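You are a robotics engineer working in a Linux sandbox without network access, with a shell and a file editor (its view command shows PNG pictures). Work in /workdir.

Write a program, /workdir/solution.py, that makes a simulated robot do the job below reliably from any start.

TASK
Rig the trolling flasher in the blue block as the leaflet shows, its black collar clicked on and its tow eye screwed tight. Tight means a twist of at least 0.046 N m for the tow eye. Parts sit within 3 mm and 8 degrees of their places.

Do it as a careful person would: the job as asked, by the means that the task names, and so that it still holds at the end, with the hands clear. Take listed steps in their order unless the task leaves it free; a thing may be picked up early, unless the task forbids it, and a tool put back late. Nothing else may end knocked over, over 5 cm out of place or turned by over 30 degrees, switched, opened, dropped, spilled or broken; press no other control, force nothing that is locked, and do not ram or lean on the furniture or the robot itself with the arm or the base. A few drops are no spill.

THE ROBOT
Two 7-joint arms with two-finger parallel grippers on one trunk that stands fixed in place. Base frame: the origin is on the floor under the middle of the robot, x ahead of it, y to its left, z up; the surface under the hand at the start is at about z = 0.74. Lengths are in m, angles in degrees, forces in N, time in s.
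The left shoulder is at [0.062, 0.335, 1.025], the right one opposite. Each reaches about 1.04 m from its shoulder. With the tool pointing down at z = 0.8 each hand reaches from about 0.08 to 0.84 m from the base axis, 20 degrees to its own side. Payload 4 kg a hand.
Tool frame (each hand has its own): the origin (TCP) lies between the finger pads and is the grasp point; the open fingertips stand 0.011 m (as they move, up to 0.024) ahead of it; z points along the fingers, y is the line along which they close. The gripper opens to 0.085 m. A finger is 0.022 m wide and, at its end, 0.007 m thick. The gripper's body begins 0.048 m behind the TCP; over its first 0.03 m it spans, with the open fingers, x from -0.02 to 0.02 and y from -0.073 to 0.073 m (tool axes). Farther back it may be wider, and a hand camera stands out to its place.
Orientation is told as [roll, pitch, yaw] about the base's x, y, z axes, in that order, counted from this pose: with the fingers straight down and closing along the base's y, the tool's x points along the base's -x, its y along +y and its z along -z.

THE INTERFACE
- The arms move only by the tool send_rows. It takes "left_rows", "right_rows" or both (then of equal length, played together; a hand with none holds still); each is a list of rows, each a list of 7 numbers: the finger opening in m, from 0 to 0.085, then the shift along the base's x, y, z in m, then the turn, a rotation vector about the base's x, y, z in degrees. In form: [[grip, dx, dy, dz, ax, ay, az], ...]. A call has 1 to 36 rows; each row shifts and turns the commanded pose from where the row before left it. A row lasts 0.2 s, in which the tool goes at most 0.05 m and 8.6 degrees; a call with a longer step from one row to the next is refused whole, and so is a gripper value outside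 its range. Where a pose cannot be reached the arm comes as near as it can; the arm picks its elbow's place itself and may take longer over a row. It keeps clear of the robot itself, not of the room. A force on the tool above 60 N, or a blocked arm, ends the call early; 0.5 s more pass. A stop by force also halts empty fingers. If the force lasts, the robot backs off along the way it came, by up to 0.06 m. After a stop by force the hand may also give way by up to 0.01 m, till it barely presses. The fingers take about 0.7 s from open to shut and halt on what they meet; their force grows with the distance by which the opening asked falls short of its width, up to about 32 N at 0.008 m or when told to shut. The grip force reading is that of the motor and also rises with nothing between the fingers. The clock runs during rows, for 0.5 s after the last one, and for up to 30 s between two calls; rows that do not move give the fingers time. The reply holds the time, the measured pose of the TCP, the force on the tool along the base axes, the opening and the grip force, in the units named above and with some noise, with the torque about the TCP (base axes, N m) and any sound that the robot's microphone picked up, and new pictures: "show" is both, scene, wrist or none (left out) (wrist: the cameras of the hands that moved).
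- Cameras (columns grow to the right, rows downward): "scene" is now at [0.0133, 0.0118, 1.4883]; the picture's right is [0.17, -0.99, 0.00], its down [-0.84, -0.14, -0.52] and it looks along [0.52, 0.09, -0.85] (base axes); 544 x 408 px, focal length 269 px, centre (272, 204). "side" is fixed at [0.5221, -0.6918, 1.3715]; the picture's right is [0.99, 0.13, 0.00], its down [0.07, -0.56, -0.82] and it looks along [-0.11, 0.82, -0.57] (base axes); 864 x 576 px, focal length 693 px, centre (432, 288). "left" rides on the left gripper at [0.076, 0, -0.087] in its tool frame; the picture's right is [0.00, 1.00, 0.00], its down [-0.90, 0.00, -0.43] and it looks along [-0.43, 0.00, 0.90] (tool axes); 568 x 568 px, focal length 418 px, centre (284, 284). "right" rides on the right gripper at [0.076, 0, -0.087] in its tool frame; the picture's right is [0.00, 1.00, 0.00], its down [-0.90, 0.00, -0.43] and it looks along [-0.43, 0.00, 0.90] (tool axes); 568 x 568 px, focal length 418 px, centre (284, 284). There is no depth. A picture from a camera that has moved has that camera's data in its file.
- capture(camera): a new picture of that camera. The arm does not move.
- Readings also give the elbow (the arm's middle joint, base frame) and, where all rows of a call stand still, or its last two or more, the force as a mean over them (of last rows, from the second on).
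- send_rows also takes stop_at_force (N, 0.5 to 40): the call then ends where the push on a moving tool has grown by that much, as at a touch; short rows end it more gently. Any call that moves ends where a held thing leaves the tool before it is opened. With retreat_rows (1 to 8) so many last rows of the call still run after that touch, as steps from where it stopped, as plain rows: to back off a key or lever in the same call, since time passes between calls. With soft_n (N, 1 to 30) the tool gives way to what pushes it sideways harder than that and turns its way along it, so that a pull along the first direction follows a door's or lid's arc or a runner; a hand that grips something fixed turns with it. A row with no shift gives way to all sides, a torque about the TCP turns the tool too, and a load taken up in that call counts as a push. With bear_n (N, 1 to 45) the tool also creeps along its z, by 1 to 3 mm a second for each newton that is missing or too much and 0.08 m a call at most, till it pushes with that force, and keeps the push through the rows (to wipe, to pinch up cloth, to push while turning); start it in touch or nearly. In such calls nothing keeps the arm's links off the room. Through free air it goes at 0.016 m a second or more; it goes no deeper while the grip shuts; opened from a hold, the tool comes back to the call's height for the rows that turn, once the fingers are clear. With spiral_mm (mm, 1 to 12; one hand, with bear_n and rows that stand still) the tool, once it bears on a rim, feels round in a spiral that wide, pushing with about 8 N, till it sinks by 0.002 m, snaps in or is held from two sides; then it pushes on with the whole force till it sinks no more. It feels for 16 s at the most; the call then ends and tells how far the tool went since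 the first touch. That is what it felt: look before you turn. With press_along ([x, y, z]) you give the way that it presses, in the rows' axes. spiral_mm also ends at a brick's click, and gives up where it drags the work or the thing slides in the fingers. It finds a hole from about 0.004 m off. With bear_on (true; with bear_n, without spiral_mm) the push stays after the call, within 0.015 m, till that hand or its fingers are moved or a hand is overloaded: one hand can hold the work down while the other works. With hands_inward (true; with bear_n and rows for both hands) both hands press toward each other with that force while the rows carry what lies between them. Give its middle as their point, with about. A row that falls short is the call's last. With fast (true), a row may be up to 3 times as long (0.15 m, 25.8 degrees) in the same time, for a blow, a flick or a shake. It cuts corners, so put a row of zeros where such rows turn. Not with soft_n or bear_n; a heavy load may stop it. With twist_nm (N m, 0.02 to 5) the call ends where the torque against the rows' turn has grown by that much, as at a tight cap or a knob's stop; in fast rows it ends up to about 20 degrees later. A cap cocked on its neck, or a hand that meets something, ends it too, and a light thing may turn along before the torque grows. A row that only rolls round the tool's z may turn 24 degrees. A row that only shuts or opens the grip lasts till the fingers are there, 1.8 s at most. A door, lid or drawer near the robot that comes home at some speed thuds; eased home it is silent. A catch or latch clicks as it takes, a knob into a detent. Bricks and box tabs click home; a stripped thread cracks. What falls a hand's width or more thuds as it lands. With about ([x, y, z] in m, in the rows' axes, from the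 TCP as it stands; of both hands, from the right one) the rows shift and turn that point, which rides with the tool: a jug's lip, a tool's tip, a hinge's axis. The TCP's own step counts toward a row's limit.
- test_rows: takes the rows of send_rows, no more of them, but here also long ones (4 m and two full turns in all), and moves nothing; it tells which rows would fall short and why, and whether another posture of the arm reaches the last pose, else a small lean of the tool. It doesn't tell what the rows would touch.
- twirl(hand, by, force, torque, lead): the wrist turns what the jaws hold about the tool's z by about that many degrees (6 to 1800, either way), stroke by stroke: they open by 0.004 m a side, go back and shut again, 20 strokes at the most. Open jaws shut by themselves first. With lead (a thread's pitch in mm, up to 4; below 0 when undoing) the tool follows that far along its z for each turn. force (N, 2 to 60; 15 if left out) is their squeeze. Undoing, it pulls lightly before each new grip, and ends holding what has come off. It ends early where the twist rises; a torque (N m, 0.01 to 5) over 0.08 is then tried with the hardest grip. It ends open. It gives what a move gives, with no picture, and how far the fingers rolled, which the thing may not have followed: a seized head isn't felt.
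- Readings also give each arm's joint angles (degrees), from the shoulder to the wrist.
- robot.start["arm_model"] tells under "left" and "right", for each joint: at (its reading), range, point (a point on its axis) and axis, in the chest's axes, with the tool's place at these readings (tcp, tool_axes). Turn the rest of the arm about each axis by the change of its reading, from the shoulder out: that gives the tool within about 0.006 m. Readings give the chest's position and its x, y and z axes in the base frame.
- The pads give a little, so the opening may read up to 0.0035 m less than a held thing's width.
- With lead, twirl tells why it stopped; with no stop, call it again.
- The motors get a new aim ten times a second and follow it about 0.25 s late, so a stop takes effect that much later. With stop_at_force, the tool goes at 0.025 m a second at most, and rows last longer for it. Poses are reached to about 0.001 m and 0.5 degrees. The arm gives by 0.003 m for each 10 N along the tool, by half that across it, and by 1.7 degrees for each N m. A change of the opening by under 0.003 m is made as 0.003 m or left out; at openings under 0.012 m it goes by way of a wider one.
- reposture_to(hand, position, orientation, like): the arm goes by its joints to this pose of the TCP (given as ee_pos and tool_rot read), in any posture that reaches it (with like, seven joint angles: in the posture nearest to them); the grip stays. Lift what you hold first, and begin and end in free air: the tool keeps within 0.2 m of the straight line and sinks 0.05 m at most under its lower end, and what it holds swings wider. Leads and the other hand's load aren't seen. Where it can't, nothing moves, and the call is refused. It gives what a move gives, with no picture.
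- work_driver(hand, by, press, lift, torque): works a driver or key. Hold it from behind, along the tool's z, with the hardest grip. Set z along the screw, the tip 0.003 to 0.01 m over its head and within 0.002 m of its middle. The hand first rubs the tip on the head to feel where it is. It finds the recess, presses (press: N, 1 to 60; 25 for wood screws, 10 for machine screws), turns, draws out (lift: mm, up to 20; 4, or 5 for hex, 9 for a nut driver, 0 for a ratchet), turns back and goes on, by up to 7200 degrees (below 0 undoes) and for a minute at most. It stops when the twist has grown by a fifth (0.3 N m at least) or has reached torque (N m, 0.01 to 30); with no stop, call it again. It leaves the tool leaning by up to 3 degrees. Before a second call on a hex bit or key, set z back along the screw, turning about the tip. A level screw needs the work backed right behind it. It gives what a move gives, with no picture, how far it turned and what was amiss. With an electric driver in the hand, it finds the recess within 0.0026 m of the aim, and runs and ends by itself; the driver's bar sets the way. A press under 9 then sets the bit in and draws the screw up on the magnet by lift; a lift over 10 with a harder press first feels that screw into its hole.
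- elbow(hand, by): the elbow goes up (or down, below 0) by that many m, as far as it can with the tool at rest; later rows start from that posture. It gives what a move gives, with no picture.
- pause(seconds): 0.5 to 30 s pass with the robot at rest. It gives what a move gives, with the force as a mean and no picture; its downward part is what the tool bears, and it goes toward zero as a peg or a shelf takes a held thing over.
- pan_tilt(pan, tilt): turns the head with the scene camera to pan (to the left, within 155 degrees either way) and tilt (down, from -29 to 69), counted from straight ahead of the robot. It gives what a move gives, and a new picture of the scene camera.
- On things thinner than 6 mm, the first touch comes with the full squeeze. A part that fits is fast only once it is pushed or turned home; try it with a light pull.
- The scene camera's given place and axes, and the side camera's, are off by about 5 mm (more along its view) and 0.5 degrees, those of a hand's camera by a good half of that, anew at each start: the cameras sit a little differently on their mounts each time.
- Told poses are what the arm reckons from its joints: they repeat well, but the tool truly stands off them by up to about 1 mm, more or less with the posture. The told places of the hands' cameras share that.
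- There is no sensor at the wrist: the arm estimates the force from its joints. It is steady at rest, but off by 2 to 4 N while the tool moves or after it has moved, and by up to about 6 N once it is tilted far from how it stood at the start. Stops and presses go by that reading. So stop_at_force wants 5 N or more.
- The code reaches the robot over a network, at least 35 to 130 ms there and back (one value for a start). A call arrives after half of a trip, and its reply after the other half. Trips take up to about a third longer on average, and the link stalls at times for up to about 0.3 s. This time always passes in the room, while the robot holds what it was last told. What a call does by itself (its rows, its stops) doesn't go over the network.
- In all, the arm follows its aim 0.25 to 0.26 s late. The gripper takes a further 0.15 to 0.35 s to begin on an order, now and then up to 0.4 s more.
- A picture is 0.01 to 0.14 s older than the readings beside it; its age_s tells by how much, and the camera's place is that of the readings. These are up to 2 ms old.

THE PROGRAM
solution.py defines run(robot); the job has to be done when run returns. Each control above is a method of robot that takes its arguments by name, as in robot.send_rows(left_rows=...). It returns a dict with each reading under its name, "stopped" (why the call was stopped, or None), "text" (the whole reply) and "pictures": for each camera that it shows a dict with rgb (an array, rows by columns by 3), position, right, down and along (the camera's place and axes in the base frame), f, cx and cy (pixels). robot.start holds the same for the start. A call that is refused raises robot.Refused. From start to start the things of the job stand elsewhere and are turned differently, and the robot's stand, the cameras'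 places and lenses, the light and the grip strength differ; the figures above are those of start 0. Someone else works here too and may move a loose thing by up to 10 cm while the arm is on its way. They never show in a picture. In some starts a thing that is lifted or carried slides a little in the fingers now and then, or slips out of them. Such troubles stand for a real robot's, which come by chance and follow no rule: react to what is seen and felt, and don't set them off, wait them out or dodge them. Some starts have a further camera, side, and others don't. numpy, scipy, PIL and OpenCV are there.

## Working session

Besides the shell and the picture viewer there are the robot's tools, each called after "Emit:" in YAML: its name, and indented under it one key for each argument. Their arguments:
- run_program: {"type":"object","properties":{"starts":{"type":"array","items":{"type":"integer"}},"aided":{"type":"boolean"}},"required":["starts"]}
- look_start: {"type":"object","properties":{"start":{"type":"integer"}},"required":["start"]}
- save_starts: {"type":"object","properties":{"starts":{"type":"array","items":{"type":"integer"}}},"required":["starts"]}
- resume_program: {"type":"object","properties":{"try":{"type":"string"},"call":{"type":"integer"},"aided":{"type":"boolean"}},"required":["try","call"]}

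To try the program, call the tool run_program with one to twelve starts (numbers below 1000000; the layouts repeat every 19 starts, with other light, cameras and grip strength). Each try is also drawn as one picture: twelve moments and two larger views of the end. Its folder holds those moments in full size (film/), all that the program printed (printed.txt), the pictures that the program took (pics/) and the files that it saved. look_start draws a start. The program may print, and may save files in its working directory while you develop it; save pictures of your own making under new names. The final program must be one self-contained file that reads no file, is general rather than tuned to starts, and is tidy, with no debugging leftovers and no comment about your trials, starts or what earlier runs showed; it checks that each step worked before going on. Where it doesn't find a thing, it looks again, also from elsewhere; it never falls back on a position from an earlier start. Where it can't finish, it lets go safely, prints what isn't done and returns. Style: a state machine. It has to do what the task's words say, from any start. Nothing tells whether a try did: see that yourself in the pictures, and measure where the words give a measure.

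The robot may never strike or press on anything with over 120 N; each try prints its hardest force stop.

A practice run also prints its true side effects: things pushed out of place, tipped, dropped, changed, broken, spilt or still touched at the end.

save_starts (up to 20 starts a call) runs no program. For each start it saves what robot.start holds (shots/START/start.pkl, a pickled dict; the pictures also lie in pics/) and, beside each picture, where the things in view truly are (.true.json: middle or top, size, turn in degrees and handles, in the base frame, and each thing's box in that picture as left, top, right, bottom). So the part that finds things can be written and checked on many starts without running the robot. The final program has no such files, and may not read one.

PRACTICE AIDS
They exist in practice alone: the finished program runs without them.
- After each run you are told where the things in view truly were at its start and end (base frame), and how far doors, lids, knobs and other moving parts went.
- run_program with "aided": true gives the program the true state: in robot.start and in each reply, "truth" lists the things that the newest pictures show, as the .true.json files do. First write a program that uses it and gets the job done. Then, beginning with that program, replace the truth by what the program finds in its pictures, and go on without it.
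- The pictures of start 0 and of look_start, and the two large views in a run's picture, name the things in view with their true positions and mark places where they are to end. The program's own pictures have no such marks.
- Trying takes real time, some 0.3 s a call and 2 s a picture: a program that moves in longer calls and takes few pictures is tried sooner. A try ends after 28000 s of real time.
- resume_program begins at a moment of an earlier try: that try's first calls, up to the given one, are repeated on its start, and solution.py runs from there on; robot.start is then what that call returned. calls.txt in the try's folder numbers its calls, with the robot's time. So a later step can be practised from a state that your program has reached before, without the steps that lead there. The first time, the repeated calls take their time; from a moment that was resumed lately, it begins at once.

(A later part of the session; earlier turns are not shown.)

```bash
cd /workdir; sed -n 1,380p src/g_job.py
```

```text
# ---------------------------------------------------------------- the job

ORDER = ["shaft", "keel weight", "green bead", "star bush", "disc star", "collar", "red bead", "leaf carrier", "core tube",
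         "leaf", "leaf", "leaf", "leaf", "leaf hood", "red bead", "nose cone", "green bead", "tow eye"]
TAB_DEPTH = 18.5 * MM
LEAF_SEAT = np.array([22, 0, 3]) * MM
OVERHANG = 14 * MM  # of a flat part's middle, when it leans off the board
CRAMPED = 0.1  # from the shaft, where the hand has no room once the star is on
TRIES = 7  # for each step
TIGHT = 0.07  # N m; 0.046 are asked for
PITCH = 0.7  # mm
PLAIN = 0.22  # how plainly a picture has to show a part on the rig
SLOTTED = 0.5  # the share of a leaf's outline that has to show in its slot


class Rigger(Mover):
    """The job as a state machine: each state does one thing, checks it, and returns the next state."""

    def __init__(self, robot):
        super().__init__(robot)
        self.part = self.grasp = self.arm = None
        self.block = self.shaft = self.side = None
        self.sweeps = self.troubles = self.handlings = 0
        self.clicked = self.felt = self.square = False
        self.misleading, self.useless, self.trails = [], [], {}

    def run(self):
        state = self.get_bearings
        while state:
            try:
                state = state()
            except (Trouble, self.robot.Refused) as trouble:
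                print("Step %d: %s." % (len(self.rig) + 1, trouble))
                self.troubles += 1
                state = self.recover if self.troubles < TRIES else self.finish
            checkpoint(self, state)

    @property
    def rig(self):
        return self.bench.rig if self.bench else []

    def rigged(self, shape):
        return [thing for thing in self.rig if thing.shape is shape]

    # ------------------------------------------------------------ looking round

    def get_bearings(self):
        """Finds how the cameras sit on the hands, and the board."""
        pictures = self.robot.start["pictures"]
        for arm in self.arms:
            arm.mount = find_mount(pictures[arm.name])
        return self.place_board(pictures["scene"])

    def look_for_board(self):
        """Looks for the board once more, with the arms out of the way and the head turned elsewhere."""
        for arm in self.arms:
            self.park(arm)
        return self.place_board(self.robot.pan_tilt(pan=8 * (-1) ** self.troubles, tilt=56)["pictures"]["scene"])

    def place_board(self, picture):
        """Till the board is surveyed, all that is low over it counts as taken."""
        self.bench = Bench(find_board(fixed_view(picture)))
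        self.bench.fixtures = [Body(BOARD, self.bench.board.shifted(UP * 0.18))]
        return self.survey

    def survey(self):
        """Finds all the parts that are not yet on the rig; if one is missing, with a second set of pictures."""
        if self.arm and self.arm.load:
            return self.place()
        views = []
        for _ in range(2):
            views += self.sweep(self.sweeps)
            self.sweeps += 1
            if views and self.find_things(views):
                break
        return self.next_part

    def find_things(self, views):
        """Puts what the pictures show on the bench, and tells whether that is all and beyond doubt."""
        first, bench = self.block is None, self.bench
        if first:
            board = best_move(BOARD, bench.board, views, shifts(*LEVEL * 0.03))
            bench = Bench(fit(BOARD, board, views, [0.01, 0.01, 0.0001], [0.01, 0.01, 2])[0])
        search = Search(bench, views, bench.board([0.06, 0, 0]), np.array([0.3, 0.56]), 2 * MM, self.misleading)
        search.explain(*bench.rig, *[Body(STAR_ROUND, star.pose) for star in self.rigged(STAR)])
        search.explain(*[body for body in bench.fixtures if body.shape in (LEAFLET, STANDS[LEAFLET])])
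        bench.loose = [thing for thing in bench.loose if self.still_there(search, thing)]
        search.explain(*bench.loose)
        needed, complete = ORDER[len(bench.rig):] + ["leaflet", "block"] * first, True
        for kind in KINDS.values():
            for _ in range(needed.count(kind.name) - sum(thing.kind is kind for thing in bench.loose)):
                thing, quality = search.find_anywhere(kind) if first else self.find_lost(search, kind)
                note("survey", thing, None, quality, views if kind.shape is EYE or not first else [])
                complete &= quality > kind.sure
                if quality > (1 if first else 0.6) * kind.sure:
                    (bench.loose if kind.name in ORDER else bench.fixtures).append(thing)
                    search.explain(thing)
                    if first and kind.shape in STANDS and thing.stands:
                        bench.fixtures.append(Body(STANDS[kind.shape], thing.pose))
                        search.explain(bench.fixtures[-1])
            if kind.shape is LEAFLET:
                search.explain_room()
        blocks = [body for body in bench.fixtures if body.shape is BLOCK]
        if blocks and (complete or self.sweeps > 1):
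            self.bench, self.block = bench, blocks[0]
        return complete

    @staticmethod
    def still_there(search, thing):
        quality, pose = search.rate(thing.kind, thing.pose)
        note("kept", thing, None, quality, [])
        thing.measured = False
        return quality > thing.kind.sure and norm(pose(thing.shape.middle) - thing.middle) < 0.006

    def stands(self, shape):
        return [body for body in self.bench.fixtures if body.shape is STANDS[shape]]

    def free_stands(self, shape):
        loads = [arm.load for arm in self.arms]
        taken = [thing.pose.p for thing in self.bench.loose if thing.perched and thing not in loads]
        return [stand for stand in self.stands(shape) if all(norm(place - stand.pose.p) > 0.015 for place in taken)]

    def miss(self, thing, last):
        """Takes a thing off the bench. One that does not roll will be near the way from there to where it was missed."""
        self.bench.forget(thing)
        self.trails[thing.kind] = np.r_[np.linspace(thing.middle, last(thing.shape.middle), 6), self.trails.get(thing.kind, np.zeros((0, 3)))]

    def find_lost(self, search, kind):
        """A part that is not where it was, and how well it fits the pictures. A leaf may be back in the rack."""
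        search.trail = self.trails.get(kind) if kind.perch else None
        options = [search.find_anywhere(kind, fallen=True)]
        for stand in self.free_stands(LEAF) if kind.shape is LEAF else ():
            quality, pose = search.rate(kind, stand.pose)
            options.append((Thing(kind, pose), quality))
        return max(options, key=lambda option: option[1])

    def find_again(self, thing, views):
        """A closer measure of a thing that should be in these pictures; None if it is not."""
        kind, prior = thing.kind, thing.pose
        if thing.perched:
            axes = prior.R if kind.shape is SHAFT else swing(prior.axis, UP) @ prior.R
            rough = best_move(kind.shape, kind.shape.resting(axes, thing.middle, BOARD_Z + kind.perch), views, shifts(*LEVEL * 0.006))
            pose, quality = fit(kind.shape, rough, views, [0.003, 0.003, 0.0002], [1, 1, 4], pivot=UP * kind.hold)
        elif kind.shape is SHAFT:
            pose, quality = fit_fallen_shaft(prior, views)
        else:
            search = Search(self.bench, views, thing.middle, kind.shape.radius + 0.02, MM)
            search.explain(*[body for body in self.bench.bodies(thing) if body.cloud[:, 2].max() > thing.middle[2] + 0.015 or not kind.perch])
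            found, quality = search.find(kind, thing.fallen, [prior])
            pose = found.pose
            if kind.shape is LEAF:
                pose = read_leaf(pose, views)
        note("located", Thing(kind, pose), prior, quality, views)
        return pose if quality > 0.47 else None

    # ------------------------------------------------------------ choosing and taking

    def next_part(self):
        """Picks the part that is due. Before the star makes the rig wide, what lies close round it is cleared away."""
        if len(self.rig) == len(ORDER):
            return self.check_rig
        loose = sorted(self.bench.loose, key=lambda thing: self.from_block(thing.middle) * (-1 if thing.perched else 1))
        due = [thing for thing in loose if self.is_due(thing)]
        if not due:
            raise Trouble("the %s is not to be seen" % ORDER[len(self.rig)])
        if due[0].shape is STAR and self.troubles < 3:
            due = [thing for thing in loose if self.from_block(thing.middle) < CRAMPED and not thing.kind.perch] or due
        self.part = due[self.troubles // 3 % len(due)]
        return self.approach

    def is_due(self, thing):
        return thing.kind.name == ORDER[len(self.rig)]

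    def from_block(self, point):
        return norm((point - self.block.pose.p)[:2])

    def strain(self, arm, pose):
        """How awkward a pose is for an arm."""
        wrist = arm.chain.wrist(pose)
        az, tilt = hand_angles(pose.R)
        askew = abs(wrap(az - azimuth(wrist)))
        straight = max(0, 30 - askew) / 10 * (tilt > 40)
        crossed = max(0, -(wrist + arm.chain.shoulder)[1] * np.sign(arm.chain.shoulder[1]) - 0.03) / 0.05
        return (max(0, askew - 70) / (20 if tilt > 25 else 50) + straight + crossed + max(0, norm(wrist) - 0.63) / 0.02
                + max(0, 0.36 - norm(wrist)) / 0.02 + max(0, 0.2 - (wrist + arm.chain.shoulder)[0]) / 0.03)

    def effort(self, arm, pose):
        """The strain of a pose, and the bother of turning the hand to it or of changing hands."""
        return self.strain(arm, pose) + (angle_between(pose.R, arm.aim.R) / 90 if arm is self.arm else 3)

    def grasps(self, part):
        """The arms and grasps that can take a part, the best first; once it is measured, rather those at hand.

        A fallen leaf that cannot be brought to the rack may still be taken, to be laid down elsewhere.
        """
        bench = self.bench
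        cloud, options = np.concatenate([bench.cloud(self.part), bench.rim_near(part)]), []
        for grasp in grasps_of(part, bench.floor(part.middle)):
            pose = grasp.pose @ grasp.tool
            if bench.headroom(pose, hand_boxes(grasp.opening)) < (0.8 if part.flat else -0.5) * MM:
                continue
            for grasp.opening, bother in ((grasp.opening, 0), (grasp.width + 0.006, 12)):
                boxes = hand_boxes(grasp.opening)
                gap = min(bench.room(pose.shifted(grasp.way_off * z), boxes, cloud) for z in (0, 0.012, 0.025, 0.045, 0.07))
                if gap > 1.0 * MM:
                    cost = grasp.cost + bother + max(0, 0.012 - gap) / 0.002 + max(0, 0.004 - gap) / 0.0005
                    options += [(cost + self.effort(arm, pose) - 3 * self.at_hand(arm, pose), arm, grasp) for arm in self.arms]
                    break
        spare = []
        for _, arm, grasp in sorted(options, key=lambda option: option[0]):
            pose = grasp.pose @ grasp.tool
            if self.leads_on(arm, grasp):
                if self.reaches(arm, pose.shifted(grasp.way_off * 0.08), pose):
                    yield arm, grasp
            elif part.flat:
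                spare.append((arm, grasp, pose))
        yield from ((arm, grasp) for arm, grasp, pose in spare if self.reaches(arm, pose.shifted(grasp.way_off * 0.08), pose))

    def at_hand(self, arm, pose):
        return self.part.measured and arm is self.arm and angle_between(pose.R, arm.aim.R) < 20

    def leads_on(self, arm, grasp):
        """Whether the arm can go on with a grasp: to a stand, to the block, or to the shaft from straight above."""
        if not grasp.final:
            return not self.part.flat or any(self.ways_back(arm, grasp.tool.inverse(), grasp.width))
        if self.part.shape is SHAFT:
            return any(self.reaches(arm, *poses) for poses in self.ways_to_block(arm, grasp.tool.inverse()))
        if self.part.shape not in (EYE, LEAF):
            return True
        return norm(arm.chain.wrist(Pose(self.shaft.pose(UP * (SHAFT.height + 0.04)), hand(0, 0)))) < 0.715

    def approach(self):
        """Goes over the part and measures it closely; if that calls for another grasp, goes there anew."""
        part = self.part
        self.handlings += 1
        if self.handlings % 20 == 0:
            raise Trouble("the %s does not come to lie as it should" % part.kind.name)
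        for arm, grasp in itertools.islice(self.grasps(part), 20):
            if self.at_hand(arm, grasp.pose @ grasp.tool):
                self.grasp = grasp
                return self.take
            if self.inspect(arm, grasp.pose @ grasp.tool, grasp.pose(grasp.spot)):
                return self.approach
        for aside in (0, 0.045, 0.08) * (not part.measured):
            spot = part.middle + UP * 0.015 + aside * heading(azimuth(part.middle - self.block.pose.p))
            views = [(arm, Pose(spot, hand(az, tilt))) for arm in self.arms for az in range(-180, 180, 30) for tilt in (10, 40)]
            for arm, pose in sorted(views, key=lambda view: self.effort(*view) + lean(-view[1].axis) / 20):
                if self.inspect(arm, pose, part.middle):
                    return self.approach
        if part.measured and not part.perched and self.bench.inset(part.middle) > -0.02 * part.flat:
            return self.slide_part
        raise Trouble("there is no way to take the %s" % part.kind.name)

    def looks_over(self, pose, lowest):
        """Openings, each with two poses over a pose of the hand, in which it touches nothing and its camera sees the part."""
        cloud, narrow = self.bench.cloud(), min(OPEN, 2 * self.part.shape.radius + 0.02)
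        for rise, (opening, first, second) in itertools.product(
                lowest + np.arange(0, 0.1, 0.02), ((OPEN, 0.028, -0.02), (narrow, 0.04, 0), (narrow, -0.04, 0), (narrow, 0, 0))):
            looks = [pose.shifted(UP * (rise + z) + side * pose.R[:, 1]) for z, side in ((0.03, first), (0.01, second))]
            path, boxes = spread([*looks, pose.shifted(UP * (rise + 0.01))]), hand_boxes(opening)
            if all(self.bench.room(each, boxes, cloud) > 0.005 for each in path):
                yield opening, looks

    def inspect(self, arm, pose, spot):
        """Measures the part from two places over a pose of the hand, and tells whether the arm got there."""
        part = self.part
        lowest = max(0.02, part.cloud[:, 2].max() - spot[2] + 0.012)
        for arm.grip, looks in itertools.islice(self.looks_over(pose, lowest), 3):
            if self.reaches(arm, *looks, pose):
                if arm.grip < arm.opening - 0.005:
                    arm.move(rest=3)
                if self.go(arm, looks[0], [looks[1], pose]):
                    break
        else:
            return False
        self.arm = arm
        pose = self.find_again(part, [arm.look(), arm.look(looks[1])])
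        if not pose:
            self.miss(part, part.pose)
            self.misleading.append(part.middle)
            raise Trouble("the %s is not where it was" % part.kind.name)
        for stand in self.stands(part.shape) if part.perched else ():
            if norm(stand.pose.p - part.pose.p) < 0.015:
                stand.pose = pose
        part.measured, part.pose = norm(pose(part.shape.middle) - part.middle) < 0.012, pose
        return True

    def take(self):
        arm, part, grasp = self.arm, self.part, self.grasp
        part.pose = grasp.pose
        pose, up = part.pose @ grasp.tool, grasp.way_off
        arm.grip = grasp.opening
        arm.move(pose.shifted(up * (arm.aim.p[2] - pose.p[2])), rest=2)
        arm.settle(pose.shifted(up * (0.026 if part.flat else 0.016)), grasp.pinch, rise=6 * MM)
        if not arm.slide(up * ((pose.p - arm.pose.p) @ up), step=0.003, stop_at_force=10) and arm.pose.p[2] > pose.p[2] + 2.5 * MM:
            raise Trouble("the fingers met something beside the %s" % part.kind.name)
        arm.set_grip(0.0, rest=3)
        log(arm, "shut", pose)
        if not max(-0.004, -grasp.width / 2) < arm.opening - grasp.width < (0.003 if grasp.final or part.flat else 0.0075):
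            arm.set_grip(max(arm.opening + 0.006, grasp.opening), rest=3)
            raise Trouble("the %s is not between the fingers" % part.kind.name)
        held = arm.pose.inverse() @ part.pose
        arm.load, arm.held, arm.width = part, held.shifted([0, -held(grasp.spot)[1], 0]), arm.opening
        self.check_hold([arm.look(arm.aim.shifted(up * 0.01), arm.aim.shifted(up * 0.045), step=0.012)])
        return self.place()

    def place(self):
        """The state that puts the held part in its place, or down if it is not yet due or needs another grip."""
        if not (self.grasp.final and self.is_due(self.part)):
            return self.lay_aside()
        return {SHAFT: self.stand_shaft, LEAF: self.slot_leaf, EYE: self.start_eye}.get(self.part.shape, self.thread)

    def check_hold(self, views):
        """Measures how the part sits between the fingers, where it may have slid."""
        arm, shape, spot = self.arm, self.part.shape, self.grasp.spot
        if self.part.kind.perch:
            return
        views, prior = [view.in_hand() for view in views], arm.held
        arm.held, share = fit(shape, prior, views, [0.001, 0.0003, 0.001], [1, 3, 1], reaches=(5, 3, 2, 2), pivot=spot)
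        across = np.cross([0, 1, 0], unit(prior(spot) - arm.mount.p))
        slid = best_move(shape, prior, views, np.array([[*across * 0.005, 0, 0, 0], [0, 0, 0, 0, 0.35, 0]]), spot)
        slid, slid_share = fit(shape, slid, views, [0.002, 0.0003, 0.002], [1, 5, 1], reaches=(5, 3, 2, 2), pivot=spot)
        note("slid", Thing(self.part.kind, slid), prior, slid_share, [])
        if slid_share > share + 0.08:
            arm.held, share = slid, slid_share
        note("held", Thing(self.part.kind, arm.held), prior, share, views)

    def check_rim_hold(self, view):
        """Measures how a leaf sits when held by its rim: it can slide along itself and swing about the pads."""
        arm, views = self.arm, [view.in_hand(self.arm.held)]
        rough = best_move(LEAF, Pose(), views, np.array([[0, 0, 0.008, 0, 0, 0], [0, 0, 0, 0.3, 0, 0]]))
        pose, share = fit(LEAF, rough, views, [0.0003, 0.0003, 0.002], [4, 1, 1])
        note("held", Thing(self.part.kind, arm.held @ pose), arm.held, share, [view.in_hand()])
        arm.held = arm.held @ pose

    def let_go(self, pose):
        """Opens the fingers on the part where it now stands."""
        arm = self.arm
        arm.load, arm.lost, self.part.pose, self.part.measured = None, None, pose, False
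        arm.set_grip(spread_for(arm.width), rest=3)

    def free_spots(self, least=0.02):
        """Bare places on the board, with the gap that the part would leave there to the nearest thing."""
        grid = np.mgrid[-1:1.01:0.1, -1:1.01:0.05].reshape(2, -1).T * (self.bench.half - 0.035)
        spots, cloud = self.bench.board(np.c_[grid, np.zeros(len(grid))]), self.bench.cloud(self.part)
        gaps = cKDTree(cloud[:, :2]).query(spots[:, :2])[0] - self.part.shape.radius
        return [(spot, gap) for spot, gap in zip(spots, gaps) if gap > least and self.from_block(spot) > 1.4 * CRAMPED]

    def set_down(self):
        """Puts a part on a bare spot: upright if the hand can turn it so, else on its side. A leaf is tipped off its edge."""
        arm, part = self.arm, self.part
        boxes, cloud = hand_boxes(spread_for(arm.width)), self.bench.cloud(part)
        _, over_origin, stands = landing(part.kind, arm.held, arm.width)
        options = []
        for spot, gap in self.free_spots():
            for az in azimuth(spot - arm.chain.shoulder) + np.array([0, 50, -50, 90, -90]):
                pose = Pose(at_height(spot, BOARD_Z), spin(az)) @ over_origin
                cost = self.effort(arm, pose) + max(0, 0.06 - gap) / 0.008 + abs(spot[1] - self.bench.board.p[1]) / 0.15
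                options.append((cost + max(0, 0.06 - self.bench.inset(spot)) / 0.02, pose))
        for _, pose in sorted(options, key=lambda option: option[0])[:600]:
            if min(self.bench.room(pose.shifted(UP * z), boxes, cloud) for z in (0, 0.03, 0.06)) > 0.012:
                if self.reaches(arm, pose.shifted(UP * 0.08), pose) and self.go(arm, pose.shifted(UP * 0.03), [pose]):
                    break
        else:
            raise Trouble("there is no room to set the %s down" % part.kind.name)
        arm.move(pose.shifted(UP * 0.008), step=0.01)
        self.lower(0.009, step=0.001, force=6)
        log(arm, "set down", pose)
        landed = arm.pose @ arm.held
        axes = swing(landed.axis, UP) @ landed.R if stands else landed.R
        self.let_go(part.shape.resting(axes, landed(part.shape.middle), BOARD_Z))
        part.fallen = True
        if part.shape is LEAF and arm.width < 0.01:
            arm.slide(0.012 * arm.aim.R[:, 1], step=0.003)
        arm.slide(UP * (part.shape.height + 0.02), step=0.012)
        return self.approach if self.is_due(part) else self.next_part

    def ways_back(self, arm, held, width):
```

```bash
cd /workdir; sed -n 380,740p src/g_job.py
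```

```text
    def ways_back(self, arm, held, width):
        """The places on the free stands to which the arm can bring a part that it holds so, the easiest first.

        There are none for a fallen leaf that is held by its faces: it was too steep to tell which way round it is.
        """
        shape, boxes, cloud, options = self.part.shape, hand_boxes(spread_for(width)), self.bench.cloud(self.part), []
        stands = [] if self.part.flat and width < 0.01 else self.free_stands(shape)
        for stand, angle in itertools.product(stands, range(0, 360, 30 if shape is STAR else 180)):
            place = stand.pose @ Pose(R=spin(angle))
            goal = place @ held.inverse()
            gap = self.bench.headroom(goal, boxes)
            gap = min([gap] + [self.bench.room(goal.shifted(UP * z), boxes, cloud) for z in (0, 0.025, 0.05) if gap > 0])
            if gap > 3 * MM:
                options.append((self.strain(arm, goal) + max(0, 0.015 - gap) / 0.003, place, goal))
        for _, place, goal in sorted(options, key=lambda option: option[0]):
            if self.reaches(arm, goal.shifted(UP * 0.08), goal):
                yield place

    def put_back(self):
        """Puts a leaf, the star or the shaft on its stand, from where it can be taken with the right grip."""
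        arm, part = self.arm, self.part
        for place in self.ways_back(arm, arm.held, arm.width):
            goal = place @ arm.held.inverse()
            if self.go(arm, goal.shifted(UP * 0.04), [goal]):
                break
        else:
            return self.set_down
        if not self.grasp.final:
            self.check_rim_hold(arm.look())
        if part.shape is not LEAF:
            arm.settle(place.shifted(UP * 0.014) @ arm.held.inverse(), arm.held.p, rise=6 * MM)
            self.lower(0.015, step=0.0012, force=6)
            log(arm, "back")
        elif not self.sink_leaf(place):
            raise Trouble("the leaf does not go into the rack")
        self.let_go(place)
        part.fallen = part.shape is not LEAF
        arm.slide(UP * 0.03 - (0.03 * arm.aim.axis if part.shape is LEAF else 0), step=0.008)
        return self.approach

    def lower(self, distance, down=-UP, step=0.0015, force=7):
        """Lowers the held part till it meets something, and tells where its foot is then."""
        self.arm.slide(down * distance, step=step, stop_at_force=force)
        return self.arm.pose(self.arm.held.p)

    def count_in(self):
        """Takes the part as done."""
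        self.bench.forget(self.part)
        self.rig.append(self.part)
        self.troubles, self.handlings, self.misleading, self.useless = 0, 0, [], []
        return self.next_part

    # ------------------------------------------------------------ a part that lies flat or is hemmed in

    def edge_places(self):
        """Turns and shifts after which a flat part leans off the board, a leaf with its foot down; the nearest first.

        The board's near edge is left out, as the table ends close behind it.
        """
        part, bench, options = self.part, self.bench, []
        for point in bench.rim[3::7]:
            out = bench.outward(point)
            angle = wrap(out - azimuth(-part.pose.axis)) if part.shape is LEAF else wrap(out - part.pose.yaw, 90)
            shift = (point + OVERHANG * heading(out) - part.middle) * [1, 1, 0]
            if norm(shift) < 0.006:
                self.useless.append(point)
            if abs(wrap(out - bench.board.yaw)) < 135 and bench.inset(point - 0.05 * heading(out)) > 0.049:
                options.append((norm(shift) / 0.05 + abs(angle) / 30, point, (angle, shift)))
        for _, point, goal in sorted(options, key=lambda option: option[0]):
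            there = Thing(part.kind, bench.settled(part.shape, slide_path(part.middle, goal, goal)[-1] @ part.pose), True)
            if self.untried(point) and cKDTree(bench.cloud(part)).query(there.cloud)[0].min() > 0.012:
                if any(self.leads_on(*best) for best in itertools.islice(self.grasps(there), 1)):
                    yield goal

    def untried(self, place):
        return all(norm(place - each) > 0.035 for each in self.useless)

    def slides(self):
        """Turns and shifts that bring the part on, the best first.

        A flat one goes over the edge once it lies square before it, and else to a bare spot on the way there;
        it turns only while it travels. Failing that, a part goes away from what hems it in.
        """
        part, cloud, rim = self.part, self.bench.cloud(self.part), self.part.cloud
        low = part.middle[2] + 2.5 * MM if part.flat else rim[:, 2].min() - 3 * MM
        plan, beside = Plan(part.shape, part.pose), cloud[(cloud[:, 2] > low) & (cloud[:, 2] < rim[:, 2].max() + 0.012)]

        def gaps(start, end):
            return np.array([plan.outside(move.local(beside)).min(initial=0.03) for move in slide_path(part.middle, start, end, 0.008)])

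        def free(start, end):
            gap = gaps(start, end)
            return np.all(gap > np.minimum(gap[0] - 2 * MM + 0.2 * MM * np.arange(len(gap)), 4 * MM))

        here, options, spots = (0, np.zeros(3)), [], [spot for spot, _ in self.free_spots(-0.02)[::2] if self.untried(spot)]
        for goal in itertools.islice(self.edge_places(), 8 * (part.flat and np.ptp(rim[:, 2]) < 0.03)):
            if abs(goal[0]) < 18 and norm(goal[1]) < 0.12 and free(here, goal):
                yield goal
            for spot, share in itertools.product(spots, (1, 0)):
                shift = (spot - part.middle) * [1, 1, 0]
                angle = share * np.clip(goal[0], -norm(shift) / MM, norm(shift) / MM)
                cost = norm(shift) / 0.1 + max(0, norm(goal[1] - shift) - 0.07) / 0.03 + abs(goal[0] - angle) / 15
                options.append((cost, (angle, shift), goal))
        vias = (via for _, via, goal in sorted(options, key=lambda option: option[0]) if free(here, via) and free(via, goal))
        yield from itertools.islice(vias, 100)
        for nudge in sorted([(0, shift) for shift in circle(36) * 0.05], key=lambda nudge: -gaps(here, nudge).mean()):
            if self.bench.inset(part.middle + nudge[1]) > 0.025 and self.untried(part.middle + nudge[1]):
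                if gaps(here, nudge).min() > gaps(here, here)[0] - 3 * MM or free(here, nudge):
                    yield nudge

    def fingertips_on(self, moves, opening):
        """Arms and paths of the hand with which the fingertips can lead the part through moves, the best first.

        One fingertip at least stays over the board.
        """
        part, options = self.part, []
        top = at_height(part.middle, part.cloud[norm((part.cloud - part.middle)[:, :2]) < opening / 2 + 0.008, 2].max())
        cloud, boxes = self.bench.cloud(part), hand_boxes(opening)
        cloud = cloud[cloud[:, 2] > top[2] + 2.5 * MM * part.flat]
        sides = azimuth(part.pose.axis) + np.array([90, -90]) if part.shape is LEAF else part.pose.yaw + np.arange(0, 360, 15)
        for az, tilt in itertools.product(sides, (0, 12, -12, 25, -25, 38, -38, 50, 62)):
            start = pinching(top, hand(az, tilt), np.array([-np.sign(tilt) * PAD_HALF, 0, fingertip(opening)]))
            path, tips = [move @ start for move in moves], top + np.outer([1, -1], heading(az + 90) * opening / 2)
            if min(self.bench.inset(move(tips)).max() for move in moves) > 0.003:
                if all(self.bench.room(pose, boxes, cloud) > 2 * MM for pose in [start.shifted(UP * 0.03), *path]):
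                    options += [(self.effort(arm, start) + self.strain(arm, path[-1]) + abs(tilt) / 10, arm, path) for arm in self.arms]
        return [option[1:] for option in sorted(options, key=lambda option: option[0])]

    def slide_part(self):
        """Slides a part that cannot be taken where it is under the fingertips; failing that, takes its neighbour away."""
        part = self.part
        if self.bench.inset(part.middle) > 0.03:
            self.useless.append(part.middle)
        for slide, opening in ((slide, opening) for slide in self.slides() for opening in (0.048,) * part.flat + (0.004,)):
            moves = slide_path(part.middle, (0, np.zeros(3)), slide)
            for arm, path in self.fingertips_on(moves, opening):
                if self.reaches(arm, path[0].shifted(UP * 0.06), *path):
                    arm.set_grip(opening, rest=3)
                    if self.go(arm, path[0].shifted(UP * 0.03), path):
                        self.arm = arm
                        self.lead(path)
                        part.pose, part.measured = self.bench.settled(part.shape, moves[-1] @ part.pose), False
                        return self.approach
        near = [thing for thing in self.bench.loose if thing is not part and not thing.kind.perch and norm(thing.middle - part.middle) < 0.17]
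        if not near:
            raise Trouble("there is no way to slide the %s" % part.kind.name)
        self.part, self.useless = min(near, key=lambda thing: norm(thing.middle - part.middle)), []
        return self.approach

    def lead(self, path):
        """Sets the fingertips down at the start of a path and leads them along it under a light push."""
        arm = self.arm
        arm.settle(path[0].shifted(UP * 0.008))
        arm.slide(-UP * 0.022, step=0.0012, stop_at_force=6)
        log(arm, "touch", path[0])
        arm.press(8, -UP)
        for first in range(1, len(path), 7):
            poses = [Pose(at_height(pose.p, arm.aim.p[2]), pose.R) for pose in path[first:first + 7]]
            arm.press(8, -UP, *poses, rest=0, turn_step=1.5)
            log(arm, "led", poses[-1])
        arm.slide(UP * 0.012, step=0.0015)
        arm.slide(UP * 0.02, step=0.005)

    # ------------------------------------------------------------ the shaft

    def ways_to_block(self, arm, held):
        """For either way round of the tab, the tool's poses: two to look from, at the slot's mouth, in it, and drawn back."""
        goals = [self.block.pose @ Pose(UP * BLOCK.height, spin(angle)) @ held.inverse() for angle in (0, 180)]
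        for goal in sorted(goals, key=lambda pose: self.strain(arm, pose)):
            looks = [goal.shifted(UP * 0.025 + way * goal.R[:, 1]) for way in (0.045, -0.045)]
            yield *looks, goal, goal.shifted(-UP * TAB_DEPTH), goal.shifted(self.way_out(goal) + UP * 0.007)

    def stand_shaft(self):
        """Puts the shaft's tab into the block's slot."""
        arm, block = self.arm, self.block
        for first, second, goal, *rest in self.ways_to_block(arm, arm.held):
            if self.go(arm, first, [second, goal, *rest]):
                break
        else:
            return self.lay_aside()
        views, prior = [arm.look(), arm.look(second)], block.pose
        rough = best_move(BLOCK, prior, views, shifts(*LEVEL * 0.005))
        block.pose, share = fit(BLOCK, rough, views, [0.003, 0.003, 0.0002], [0.01, 0.01, 2])
        note("block", block, prior, share, views)
        goal, mouth = block.pose @ prior.inverse() @ goal, block.pose.p[2] + BLOCK.height
        arm.move(goal.shifted(UP * 0.015), step=0.02)
        for along, across in ((0, 0), (1.5, 0), (-1.5, 0), (0, 1.2), (0, -1.2), (3, 0), (-3, 0), (0, 2.4), (0, -2.4)):
            arm.settle(goal.shifted(block.pose.R @ [along * MM, across * MM, 0.004]), arm.held.p)
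            depth = self.work_tab_in(mouth)
            if depth > TAB_DEPTH - 0.003:
                self.let_go(Pose(block.pose(UP * (BLOCK.height - TAB_DEPTH)), block.pose.R))
                self.shaft, self.felt = self.part, True
                return self.draw_back
            arm.slide(UP * (depth + 0.006), step=0.005)
        raise Trouble("the shaft does not go into the block")

    def work_tab_in(self, mouth):
        """Lowers the tab; where it sticks in the slot, twists it to and fro under a push. Tells how deep it has got."""
        arm = self.arm
        depth, twist = mouth - self.lower(TAB_DEPTH + 0.008, force=8)[2], 0
        log(arm, "in %.1f" % (depth / MM))
        for angle in (0, 2, -2, 4, -4, 7, -7, 0):
            if not -1 * MM < depth < TAB_DEPTH - 0.003:
                break
            foot = arm.pose(arm.held.p)
            arm.press(12 if depth < 0.005 else 20, -UP, swung(arm.aim, foot, angle - twist))
            depth, twist = mouth - arm.pose(arm.held.p)[2], angle
            log(arm, "twisted %d: %.1f" % (angle, depth / MM))
        if depth > TAB_DEPTH - 0.003:
            arm.press(15, -UP)
            log(arm, "home %.1f" % ((mouth - arm.pose(arm.held.p)[2]) / MM))
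        return depth

    def measure_shaft(self, views):
        """Measures the shaft's lean from the sides of its bare upper stretch."""
        height, last = self.stack_height(), self.rig[-1]
        pieces = [Rod(max(height / MM + 1, 150), SHAFT.height / MM - 0.5)]
        if SHAFT.height - height < 0.04:
            pieces += last.shape.raised(height - last.shape.height)
        bare = Shape(*pieces)
        upright = Pose(self.shaft.pose.p, self.block.pose.R)
        pivot = UP * TAB_DEPTH / 2
        rough = best_move(bare, upright, views, np.c_[np.zeros((2, 3)), LEVEL * np.radians(2.6)], pivot)
        pose, share = fit(bare, rough, views, 0.0001, [1.5, 1.5, 0.01], reaches=(2, 2), pivot=pivot)
        note("shaft", Thing(Kind("rod", bare, "", 0, 223, 0), pose), upright, share, views)
        if share < 0.45:
            raise Trouble("the shaft's tip is not to be seen")
        self.shaft.pose = Pose(upright.p, pose.R)

    def stack_height(self, count=None):
        """How far up the shaft the parts on it reach, or the first of them."""
        return 25 * MM + sum(thing.kind.rise for thing in self.rig[1:count])

    def on_axis(self, thing):
        """Where a rigged thing sits if the shaft stands plumb."""
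        height = self.stack_height(self.rig.index(thing)) - thing.kind.sink
        return Pose(self.shaft.pose.p + UP * height, spin(thing.pose.yaw))

    def on_shaft(self, height, az):
        """The tool pose that has the held part's foot at a height on the shaft, with the camera side toward az."""
        held, shaft = self.arm.held, self.shaft.pose
        axis = -UP if self.part.shape is EYE else held.axis
        R = hand(az, upright_tilt(axis))
        return pinching(shaft(UP * height), swing(R @ axis, shaft.axis) @ R, held.p)

    def lower_on_shaft(self, height, **options):
        """Lowers the held part along the shaft toward a height, and tells how far above that it has stopped."""
        shaft, arm = self.shaft.pose, self.arm
        foot = self.lower(shaft.local(arm.pose(arm.held.p))[2] - height, -shaft.axis, **options)
        log(arm, "lowered to %.1f: %.1f short" % (height / MM, (shaft.local(foot)[2] - height) / MM))
        return shaft.local(foot)[2] - height

    # ------------------------------------------------------------ parts that go on the shaft

    def looks_at_tip(self, az):
        """Two poses from which the camera sees the shaft's tip beside the held part."""
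        over = self.on_shaft(SHAFT.height + 0.014, az)
        back = -np.sign(hand_angles(over.R)[1] - 5) * heading(az)
        reach = max(0.045, norm(self.part.shape.corners[:, :2]).max() + 0.02)
        if back @ heading(az) > 0:
            reach = 0.015
        return [over.shifted(reach * back + way * heading(az + 90)) for way in (0.045, -0.045)]

    def can_thread(self):
        """Whether the hand clears the shaft and the parts on it, as the part now sits in the fingers."""
        tilt = upright_tilt(self.arm.held.axis)
        return 44 < tilt < 70 or -42 < tilt < -26

    def sides(self, seat):
        """From where the hand can come to the shaft, the best first; after a trouble, rather from another side."""
        arm = self.arm
        cloud, boxes = self.bench.cloud(self.part, *self.rig), hand_boxes(spread_for(arm.width))
        square, options = self.block.pose.yaw - (self.on_shaft(seat, 0) @ arm.held).yaw, []
        for angle in range(0, 360, 10):
            az = square + angle
            low, looks = self.on_shaft(seat, az), self.looks_at_tip(az)
            away = low.shifted(self.way_out(low) + UP * 0.02)
            gap = min(self.bench.room(pose, boxes, cloud) for pose in (low, away))
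            if gap > 3 * MM:
                cost = self.effort(arm, low) + max(self.strain(arm, pose) for pose in looks) + max(0, 0.02 - gap) / 0.003
                cost += {STAR: 12, CARRIER: 4}.get(self.part.shape, 0) * (angle % 90 > 0)
                cost += 5 * (self.troubles > 0 and self.side is not None and abs(wrap(az - self.side)) < 25)
                options.append((cost, az, (looks[0].shifted(UP * 0.02), *looks, self.on_shaft(SHAFT.height, az), low, away)))
        for _, az, poses in sorted(options, key=lambda option: option[0]):
            if self.reaches(arm, *poses):
                yield az, poses[1:]

    def way_out(self, pose):
        """The level step that takes open fingers off the shaft."""
        return -0.06 * unit(pose.axis * [1, 1, 0])

    def thread(self):
        """Puts the held part over the shaft's tip."""
        arm, shape = self.arm, self.part.shape
        top, seat, self.felt = SHAFT.height, self.seat_height(), False
        for self.side, poses in itertools.islice(self.sides(seat), 8 * self.can_thread()):
            if self.go(arm, poses[0], poses[1:]):
                break
        else:
            return self.lay_aside()
        views = [arm.look(), arm.look(poses[1])]
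        self.measure_shaft(views)
        self.check_hold(views)
        if not self.can_thread():
            return self.lay_aside()
        arm.move(self.on_shaft(top + 0.014, self.side), step=0.02)
        arm.settle(self.on_shaft(top + 0.004, self.side), arm.held.p)
        log(arm, "settled", self.on_shaft(top + 0.004, self.side))
        arm.heard = ""
        entry = min(0.014, top - seat - 0.002)
        if self.lower_on_shaft(top - entry, force=8) > max(entry - 0.005, 0.002):
            raise Trouble("the %s does not go over the shaft" % self.part.kind.name)
        note("entered", Thing(self.part.kind, arm.pose @ arm.held), None, 0, [arm.look()])
        return self.seat

    def seat(self):
        """Lowers the part onto the one below and lets go. If it slips, it slides there by itself."""
        arm, part = self.arm, self.part
        try:
            self.descend(self.seat_height())
            if part.shape is COLLAR:
                self.push_till_click()
        except Trouble:
            if arm.load:
                raise
        self.let_go(Pose(self.shaft.pose(UP * self.seat_height()), (arm.pose @ arm.held).R))
        return self.press_collar if part.shape is COLLAR and not self.clicked else self.draw_back

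    def seat_height(self):
        return self.stack_height() - self.part.kind.sink

    def descend(self, seat):
        """The star and the collar have to find the bush's boss on their way down, the hood the tips of the leaves.

        The other parts slide the last bit by themselves if the fingers meet the rig first.
        """
        arm, shape = self.arm, self.part.shape
        wide_bore, near = shape in (STAR, COLLAR), {COLLAR: 0.0045, STAR: 0.003, HOOD: 0.003}.get(shape, 0.02)
        if SHAFT.height - seat > 0.035:
            self.lower_on_shaft(seat + 0.018, step=0.005, force=10)
        for offset in np.r_[np.zeros((1, 3)), circle(4) * 1.2 * MM]:
            if wide_bore:
                arm.settle(self.on_shaft(seat + 0.013, self.side).shifted(offset), arm.held.p)
            else:
                arm.slide(offset)
            above = self.lower_on_shaft(seat - 0.005, step=0.0012, force=6) - 0.005
            if above < near:
                self.felt = -0.003 < above < 0.0045
                return
            arm.slide(UP * 0.008 - offset * (not wide_bore), step=0.004)
        raise Trouble("the %s does not go down to its place" % self.part.kind.name)

    def push_till_click(self):
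        arm = self.arm
        for force in (18, 30, 45):
            arm.heard = ""
            try:
                arm.press(force, -self.shaft.pose.axis, rest=8)
            finally:
                self.clicked = "snap" in arm.heard or "click" in arm.heard
            log(arm, "pushed %d" % force)
```

```bash
cd /workdir; sed -n 740,1060p src/g_job.py
```

```text
            log(arm, "pushed %d" % force)
            if self.clicked:
                return

    def press_collar(self):
        """Presses the collar down with the fingertips, one on each side of the bush's boss, till it clicks."""
        arm, gap = self.arm, 0.017
        corner = np.array([-PAD_HALF, 0, fingertip(gap)])
        arm.slide(UP * 0.018, step=0.008)
        arm.grip = gap
        for back in (1.0, 3.0, -1.0):
            pose = pinching(self.part.pose(UP * COLLAR.height) - back * MM * heading(self.side), hand(self.side, THREAD_TILT), corner)
            arm.move(pose.shifted(UP * 0.02), step=0.01)
            arm.settle(pose.shifted(UP * 0.012), corner, rise=6 * MM)
            arm.slide(-UP * 0.015, step=0.0012, stop_at_force=8)
            log(arm, "touch", pose)
            self.push_till_click()
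            arm.slide(UP * 0.012, step=0.005)
            if self.clicked:
                break
        return self.draw_back

    def draw_back(self):
        """Takes the fingers off the shaft and looks whether the part is in its place."""
        arm, part = self.arm, self.part
        lifted = arm.aim.shifted(UP * 0.015)
        arm.move(lifted, step=0.008)
        arm.grip = max(arm.grip, 0.04)
        view = arm.look(lifted.shifted(self.way_out(lifted) + UP * 0.01), step=0.02)
        seen = presence(part, view, self.bench.board)
        note("rigged", part, None, seen, [view])
        return self.count_in() if seen > PLAIN or self.felt else self.check_shaft

    def check_shaft(self):
        """Looks whether a part that has slipped over the shaft has come down to its place."""
        arm, part = self.arm, self.part
        part.pose = Pose(self.shaft.pose(UP * self.seat_height()), self.block.pose.R)
        pose = Pose(part.pose.p + UP * 0.035 - 0.06 * heading(self.side), hand(self.side, THREAD_TILT))
        arm.set_grip(0.06, rest=3)
        self.travel(arm, pose)
        view = arm.look()
        turns = [Thing(part.kind, part.pose @ Pose(R=spin(angle))) for angle in range(0, 90, 8 if part.shape in (STAR, CARRIER) else 90)]
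        seen, part.pose = max([(presence(each, view, self.bench.board), each.pose) for each in turns], key=lambda each: each[0])
        note("checked", part, None, seen, [view])
        if seen < PLAIN:
            self.bench.forget(part)
            return self.survey
        return self.press_collar if part.shape is COLLAR and not self.clicked else self.count_in()

    # ------------------------------------------------------------ the leaves

    def leaf_seat(self, slot, turned=0.0):
        return self.rigged(CARRIER)[0].pose @ Pose(R=spin(90 * slot + turned)) @ Pose(LEAF_SEAT)

    def place_rotor(self, pose):
        self.rigged(CARRIER)[0].pose = pose
        for leaf in self.rigged(LEAF):
            leaf.pose = self.leaf_seat(leaf.slot)

    def measure_spinner(self, thing, views):
        """The pose of the star or the carrier, which turn freely on the shaft."""
        shape, prior, fits = thing.shape, self.on_axis(thing), []
        for angle in range(-45, 45, 5):
            rough = best_move(shape, prior @ Pose(R=spin(angle)), views, shifts(*LEVEL * 0.005))
            fits.append(fit(shape, rough, views, [0.002, 0.002, 0.0012], [0.5, 0.5, 5], (4, 3, 2, 2)))
        pose, share = max(fits, key=lambda each: each[1])
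        note("rotor", Thing(thing.kind, pose), thing.pose, share, views)
        return pose

    def askew(self, thing):
        return wrap(thing.pose.yaw - self.block.pose.yaw, 90)

    def over_slot(self, slot, turned=0.0):
        """The tool poses in which the held leaf is brought to a slot, the last with the leaf in its seat."""
        seat = self.leaf_seat(slot, turned)
        goal = seat @ self.arm.held.inverse()
        return [goal.shifted(UP * 0.03 + seat.R @ [0.015, 0.02, 0]), goal.shifted(UP * 0.028), goal]

    def empty_slots(self):
        return set(range(4)) - {leaf.slot for leaf in self.rigged(LEAF)}

    def slot_leaf(self):
        """Stands the held leaf in a slot of the carrier, with its jagged edge inward."""
        arm, part, empty = self.arm, self.part, self.empty_slots()
        for slot in sorted(empty, key=lambda slot: self.strain(arm, self.over_slot(slot)[1])):
            poses = self.over_slot(slot)
            if self.go(arm, poses[0], poses[1:]):
                break
        else:
            raise Trouble("no slot for the leaf is within reach")
        self.place_rotor(self.measure_spinner(self.rigged(CARRIER)[0], [arm.look(), arm.look(poses[1])]))
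        if not self.sink_leaf(self.leaf_seat(slot)):
            raise Trouble("the leaf does not go into its slot")
        part.slot = slot
        self.turn_rotor(empty - {slot})
        self.let_go(self.leaf_seat(slot))
        arm.slide(UP * 0.025, step=0.008)
        view = self.glance(arm, part.pose.R @ [0.012, 0.03, 0], part.pose.R @ [0.012, -0.03, 0])
        share = fit(LEAF, part.pose, [view], 0.001, 3)[1]
        note("rigged", part, None, share, [view])
        return self.count_in() if share > SLOTTED else self.check_slot

    def check_slot(self):
        """Looks from both sides whether a leaf that has left the fingers over the rig stands in the nearest slot."""
        arm, part = self.arm, self.part
        part.slot = min(self.empty_slots(), key=lambda slot: norm(self.leaf_seat(slot).p - part.pose.p))
        part.pose = self.leaf_seat(part.slot)
        looks = [(part.pose @ self.grasp.tool).shifted(part.pose.R @ [0.025, side, 0.035]) for side in (0.04, -0.04)]
        self.travel(arm, looks[0], looks[1:])
        views = [arm.look(), arm.look(looks[1])]
        self.place_rotor(self.measure_spinner(self.rigged(CARRIER)[0], views))
        part.pose = self.leaf_seat(part.slot)
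        share = fit(LEAF, part.pose, views, 0.001, 3)[1]
        note("checked", part, None, share, views)
        if share > SLOTTED:
            return self.count_in()
        self.miss(part, part.pose)
        return self.survey

    def sink_leaf(self, seat):
        """Lowers the held leaf into a slot, trying a little to either side where it stands up; tells whether it is in."""
        arm = self.arm
        for aside in (0, 1.5, -1.5, 3, -3):
            arm.settle(seat @ Pose([0, aside * MM, 0.022]) @ arm.held.inverse(), arm.held.p, rise=6 * MM)
            note("over", Thing(self.part.kind, arm.pose @ arm.held), None, 0, [arm.look()])
            foot = self.lower(0.025, -seat.axis, step=0.0012, force=6)
            log(arm, "in %.1f" % ((foot - seat.p)[2] / MM))
            if foot[2] < seat.p[2] + 0.008:
                return True
            arm.slide(UP * (seat.p[2] + 0.024 - foot[2]), step=0.004)
        return False

    def turn_rotor(self, empty):
        """Turns the carrier by the leaf in the fingers: to bring an empty slot near, at last to square it with the block."""
        arm, carrier, options = self.arm, self.rigged(CARRIER)[0], []
        for angle in np.arange(-90, 91, 15 if empty else 90) - self.askew(carrier):
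            strain = min([self.strain(arm, self.over_slot(slot, angle)[1]) for slot in empty], default=0)
            options.append((max(0, strain - 1.5) + abs(angle) / 90, angle))
        start = carrier.pose.inverse() @ arm.aim.shifted(UP * 1.5 * MM)
        for _, angle in sorted(options):
            arc = [carrier.pose @ Pose(R=spin(each)) @ start for each in np.linspace(0, angle, int(abs(angle) / 4) + 2)]
            if self.roomy(arm, arm.chain.follow(arm.joints, arc + spread([arc[-1], arc[-1].shifted(UP * 0.04)]))):
                if abs(angle) > 2:
                    arm.move(*arc, rest=1)
                    log(arm, "turned %.0f" % angle)
                    self.place_rotor(carrier.pose @ Pose(R=spin(angle)))
                return

    # ------------------------------------------------------------ the tow eye

    def start_eye(self):
        """Sets the tow eye on the shaft's tip."""
        arm, top = self.arm, SHAFT.height
        az = azimuth(self.shaft.pose.p - arm.chain.shoulder)
        over = self.on_shaft(top + 0.015, az)
        looks = [over.shifted(-0.01 * heading(az) + way * heading(az + 90)) for way in (0.04, -0.04)]
        self.travel(arm, looks[0], [looks[1], self.on_shaft(top - 0.012, az)])
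        views = [arm.look(), arm.look(looks[1])]
        self.measure_shaft(views)
        self.check_hold(views)
        arm.move(self.on_shaft(top + 0.014, az), step=0.02)
        arm.settle(self.on_shaft(top + 0.004, az), arm.held.p)
        short = self.lower_on_shaft(top - 0.012, step=0.001, force=6)
        note("ontip", Thing(self.part.kind, arm.pose @ arm.held), None, 0, [arm.look()])
        if not 0.0015 < short < 0.0135:
            raise Trouble("the tow eye does not sit on the shaft's tip")
        return self.tighten

    def round_tip(self, az):
        """The tool pose that has the pads round the tow eye's body, if the shaft stands plumb."""
        return Pose(self.shaft.pose.p + UP * (SHAFT.height - 0.007 + fingertip(self.part.kind.width)), hand(az, 0))

    def twirl(self, by):
        """Screws the tow eye on, and tells whether it has come tight. The hand drifts in this, so it is led back after."""
        arm = self.arm
        try:
            arm.read(self.robot.twirl(hand=arm.name, by=by, force=25, torque=TIGHT, lead=PITCH))
        except self.robot.Refused:
            arm.take_stock()
        arm.aim, arm.grip = arm.pose, arm.opening
        log(arm, "twirl")
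        if arm.opening < 0.008:
            raise Trouble("the fingers have lost the tow eye")
        tight, goal = "torque asked for" in (arm.reply["stopped"] or ""), self.round_tip(hand_angles(arm.aim.R)[0])
        arm.move(Pose(arm.aim.p + np.clip(goal.p - arm.aim.p, -2 * MM, 2 * MM), goal.R), step=0.002, rest=1)
        return tight

    def tighten(self):
        """Screws the tow eye on till the twist has reached its mark twice running."""
        arm = self.arm
        arm.load, arm.lost = None, Pose(self.shaft.pose(UP * (SHAFT.height - 0.007)), self.shaft.pose.R)
        if not any(self.twirl(240) and self.twirl(60) for _ in range(20)):
            raise Trouble("the tow eye does not come tight")
        self.part.pose, arm.lost = arm.lost, None
        arm.set_grip(0.04, rest=3)
        arm.slide(UP * 0.04, step=0.01)
        return self.count_in()

    def feel_for_eye(self):
        """Shuts the fingers round the shaft's tip, to learn whether the tow eye sits there."""
        arm = self.arm
        pose = self.round_tip(azimuth(self.shaft.pose.p - arm.chain.shoulder))
        arm.set_grip(0.04, rest=3)
        self.travel(arm, pose.shifted(UP * 0.035), [pose])
        arm.move(pose, step=0.004, stop_at_force=8)
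        arm.set_grip(0.0, rest=3)
        log(arm, "felt")
        if abs(arm.opening - self.part.kind.width) < 0.003:
            return self.tighten
        arm.set_grip(0.04, rest=3)
        self.leave(arm)
        return self.survey

    # ------------------------------------------------------------ the star and the rotor, which turn freely

    def check_rig(self):
        """Looks at the finished rig from the side: do the star and the rotor stand as the leaflet shows them from above?"""
        spinners = self.rigged(STAR) + self.rigged(CARRIER)
        ways = [(0, [Pose(self.shaft.pose.p + 0.11 * (UP - heading(az)), hand(az, THREAD_TILT)) for az in (first, first + 40)])
                for first in range(0, 360, 20)]
        second = self.easiest(ways, OPEN)[1]
        views = [self.arm.look(), self.arm.look(second)]
        for view in views:
            view.covered |= HOOD.draw(view, self.on_axis(self.rigged(HOOD)[0]))
        spinners[0].pose = self.measure_spinner(spinners[0], views)
        self.place_rotor(self.measure_spinner(spinners[1], views))
        self.square = all(abs(self.askew(thing)) < 4.5 for thing in spinners)
        self.handlings += 1
        return self.finish if self.square or self.handlings > 10 else self.turn_square

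    def easiest(self, ways, opening):
        """Takes a hand to the start of the easiest of some ways, each given with its cost, and gives that way."""
        options = [(cost + max(self.effort(arm, pose) for pose in poses), arm, poses) for cost, poses in ways for arm in self.arms]
        for _, arm, poses in sorted(options, key=lambda option: option[0]):
            if self.reaches(arm, *poses):
                arm.set_grip(opening, rest=3)
                if self.go(arm, poses[0], poses[1:]):
                    self.arm = arm
                    return poses
        raise Trouble("there is no way to the rig")

    def turn_square(self):
        """Turns the rotor in line with the star, or else the star, which takes the rotor along, in line with the block."""
        star, carrier = self.rigged(STAR)[0], self.rigged(CARRIER)[0]
        apart = wrap(carrier.pose.yaw - star.pose.yaw, 90)
        if abs(apart) > 5:
            return self.lead_round(carrier, 1.2 * apart)
        return self.lead_round(star, wrap(self.askew(star) + apart / 2, 90))

    def lead_round(self, part, askew):
        """Takes an arm of the star or of the carrier loosely between the fingers and leads it round the shaft."""
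        self.part, ways = part, []
        first, radius, height, gap = (45, 0.054, 0, 0.014) if part.shape is STAR else (0, 0.031, 0.012, 0.009)
        for az, share, tilt in itertools.product(part.pose.yaw + first + np.arange(0, 360, 90), (1, 0.5, 0.3), (THREAD_TILT, 62)):
            start = pinching(part.pose.p + UP * height - radius * heading(az), hand(az, tilt), pinch_point(gap, 6 * MM, tilt))
            angle = -share * askew - 2 * np.sign(askew)
            arc = [swung(start, part.pose.p, each) for each in np.linspace(0, angle, int(abs(angle) / 2) + 2)]
            outside = [pose.shifted(0.6 * self.way_out(pose)) for pose in (start, arc[-1])]
            ways.append((4 / share + tilt / 10, [outside[0], *arc, outside[1]]))
        _, start, *arc, _ = self.easiest(ways, gap + 0.012)
        arm = self.arm
        if arm.move(start, step=0.005, stop_at_force=8):
            arm.set_grip(gap, rest=4)
            arm.move(*arc, rest=2)
            log(arm, "swung %.0f" % wrap(arc[-1].yaw - start.yaw))
            arm.set_grip(gap + 0.012, rest=3)
        arm.slide(0.6 * self.way_out(arm.aim), step=0.012)
        return self.check_rig

    # ------------------------------------------------------------ troubles and the end

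    def lay_aside(self):
        return self.put_back if self.part.kind.perch else self.set_down

    def recover(self):
        """Gets clear. A part still in the fingers is tried again, at times with a new grip; a lost one is looked for."""
        arm, part = self.arm, self.part
        if not arm:
            return self.survey if self.block else self.look_for_board
        arm.take_stock()
        over_shaft = arm.lost and self.shaft and self.from_block(arm.lost(part.shape.middle)) < 0.03
        if arm.lost:
            self.miss(part, arm.lost)
            part.pose = arm.lost
        if not arm.load:
            arm.lost = None
            arm.set_grip(max(arm.grip, spread_for(arm.width)), rest=3)
        self.leave(arm)
        if arm.load:
            return self.place() if self.troubles % 3 else self.lay_aside()
        if len(self.rig) == len(ORDER):
            return self.check_rig
        if over_shaft and self.is_due(part) and self.side is not None:
            return {EYE: self.feel_for_eye, LEAF: self.check_slot}.get(part.shape, self.check_shaft)
        return self.survey

    def finish(self):
        """Puts down what is held, takes the hands away and tells what is left undone."""
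        for step in (lambda: self.lay_aside()(), self.set_down, self.let_down):
            with contextlib.suppress(Trouble, self.robot.Refused):
                if self.arm and self.arm.load:
                    self.leave(self.arm)
                    step()
        for arm in self.arms:
            with contextlib.suppress(Trouble, self.robot.Refused):
                self.park(arm)
        left = ORDER[len(self.rig):] + ["clicking the collar on"] * (bool(self.rigged(COLLAR)) and not self.clicked)
        left += ["setting the star and the rotor square"] * (not self.square)
        print("Not done: %s." % ", ".join(left) if left else "The flasher is rigged.")

    def let_down(self):
        """Lowers what is held onto whatever is below, and lets go."""
        self.lower(self.arm.pose.p[2] - TABLE_Z, step=0.004)
        self.let_go(self.arm.pose @ self.arm.held)


def run(robot):
    Rigger(robot).run()
```

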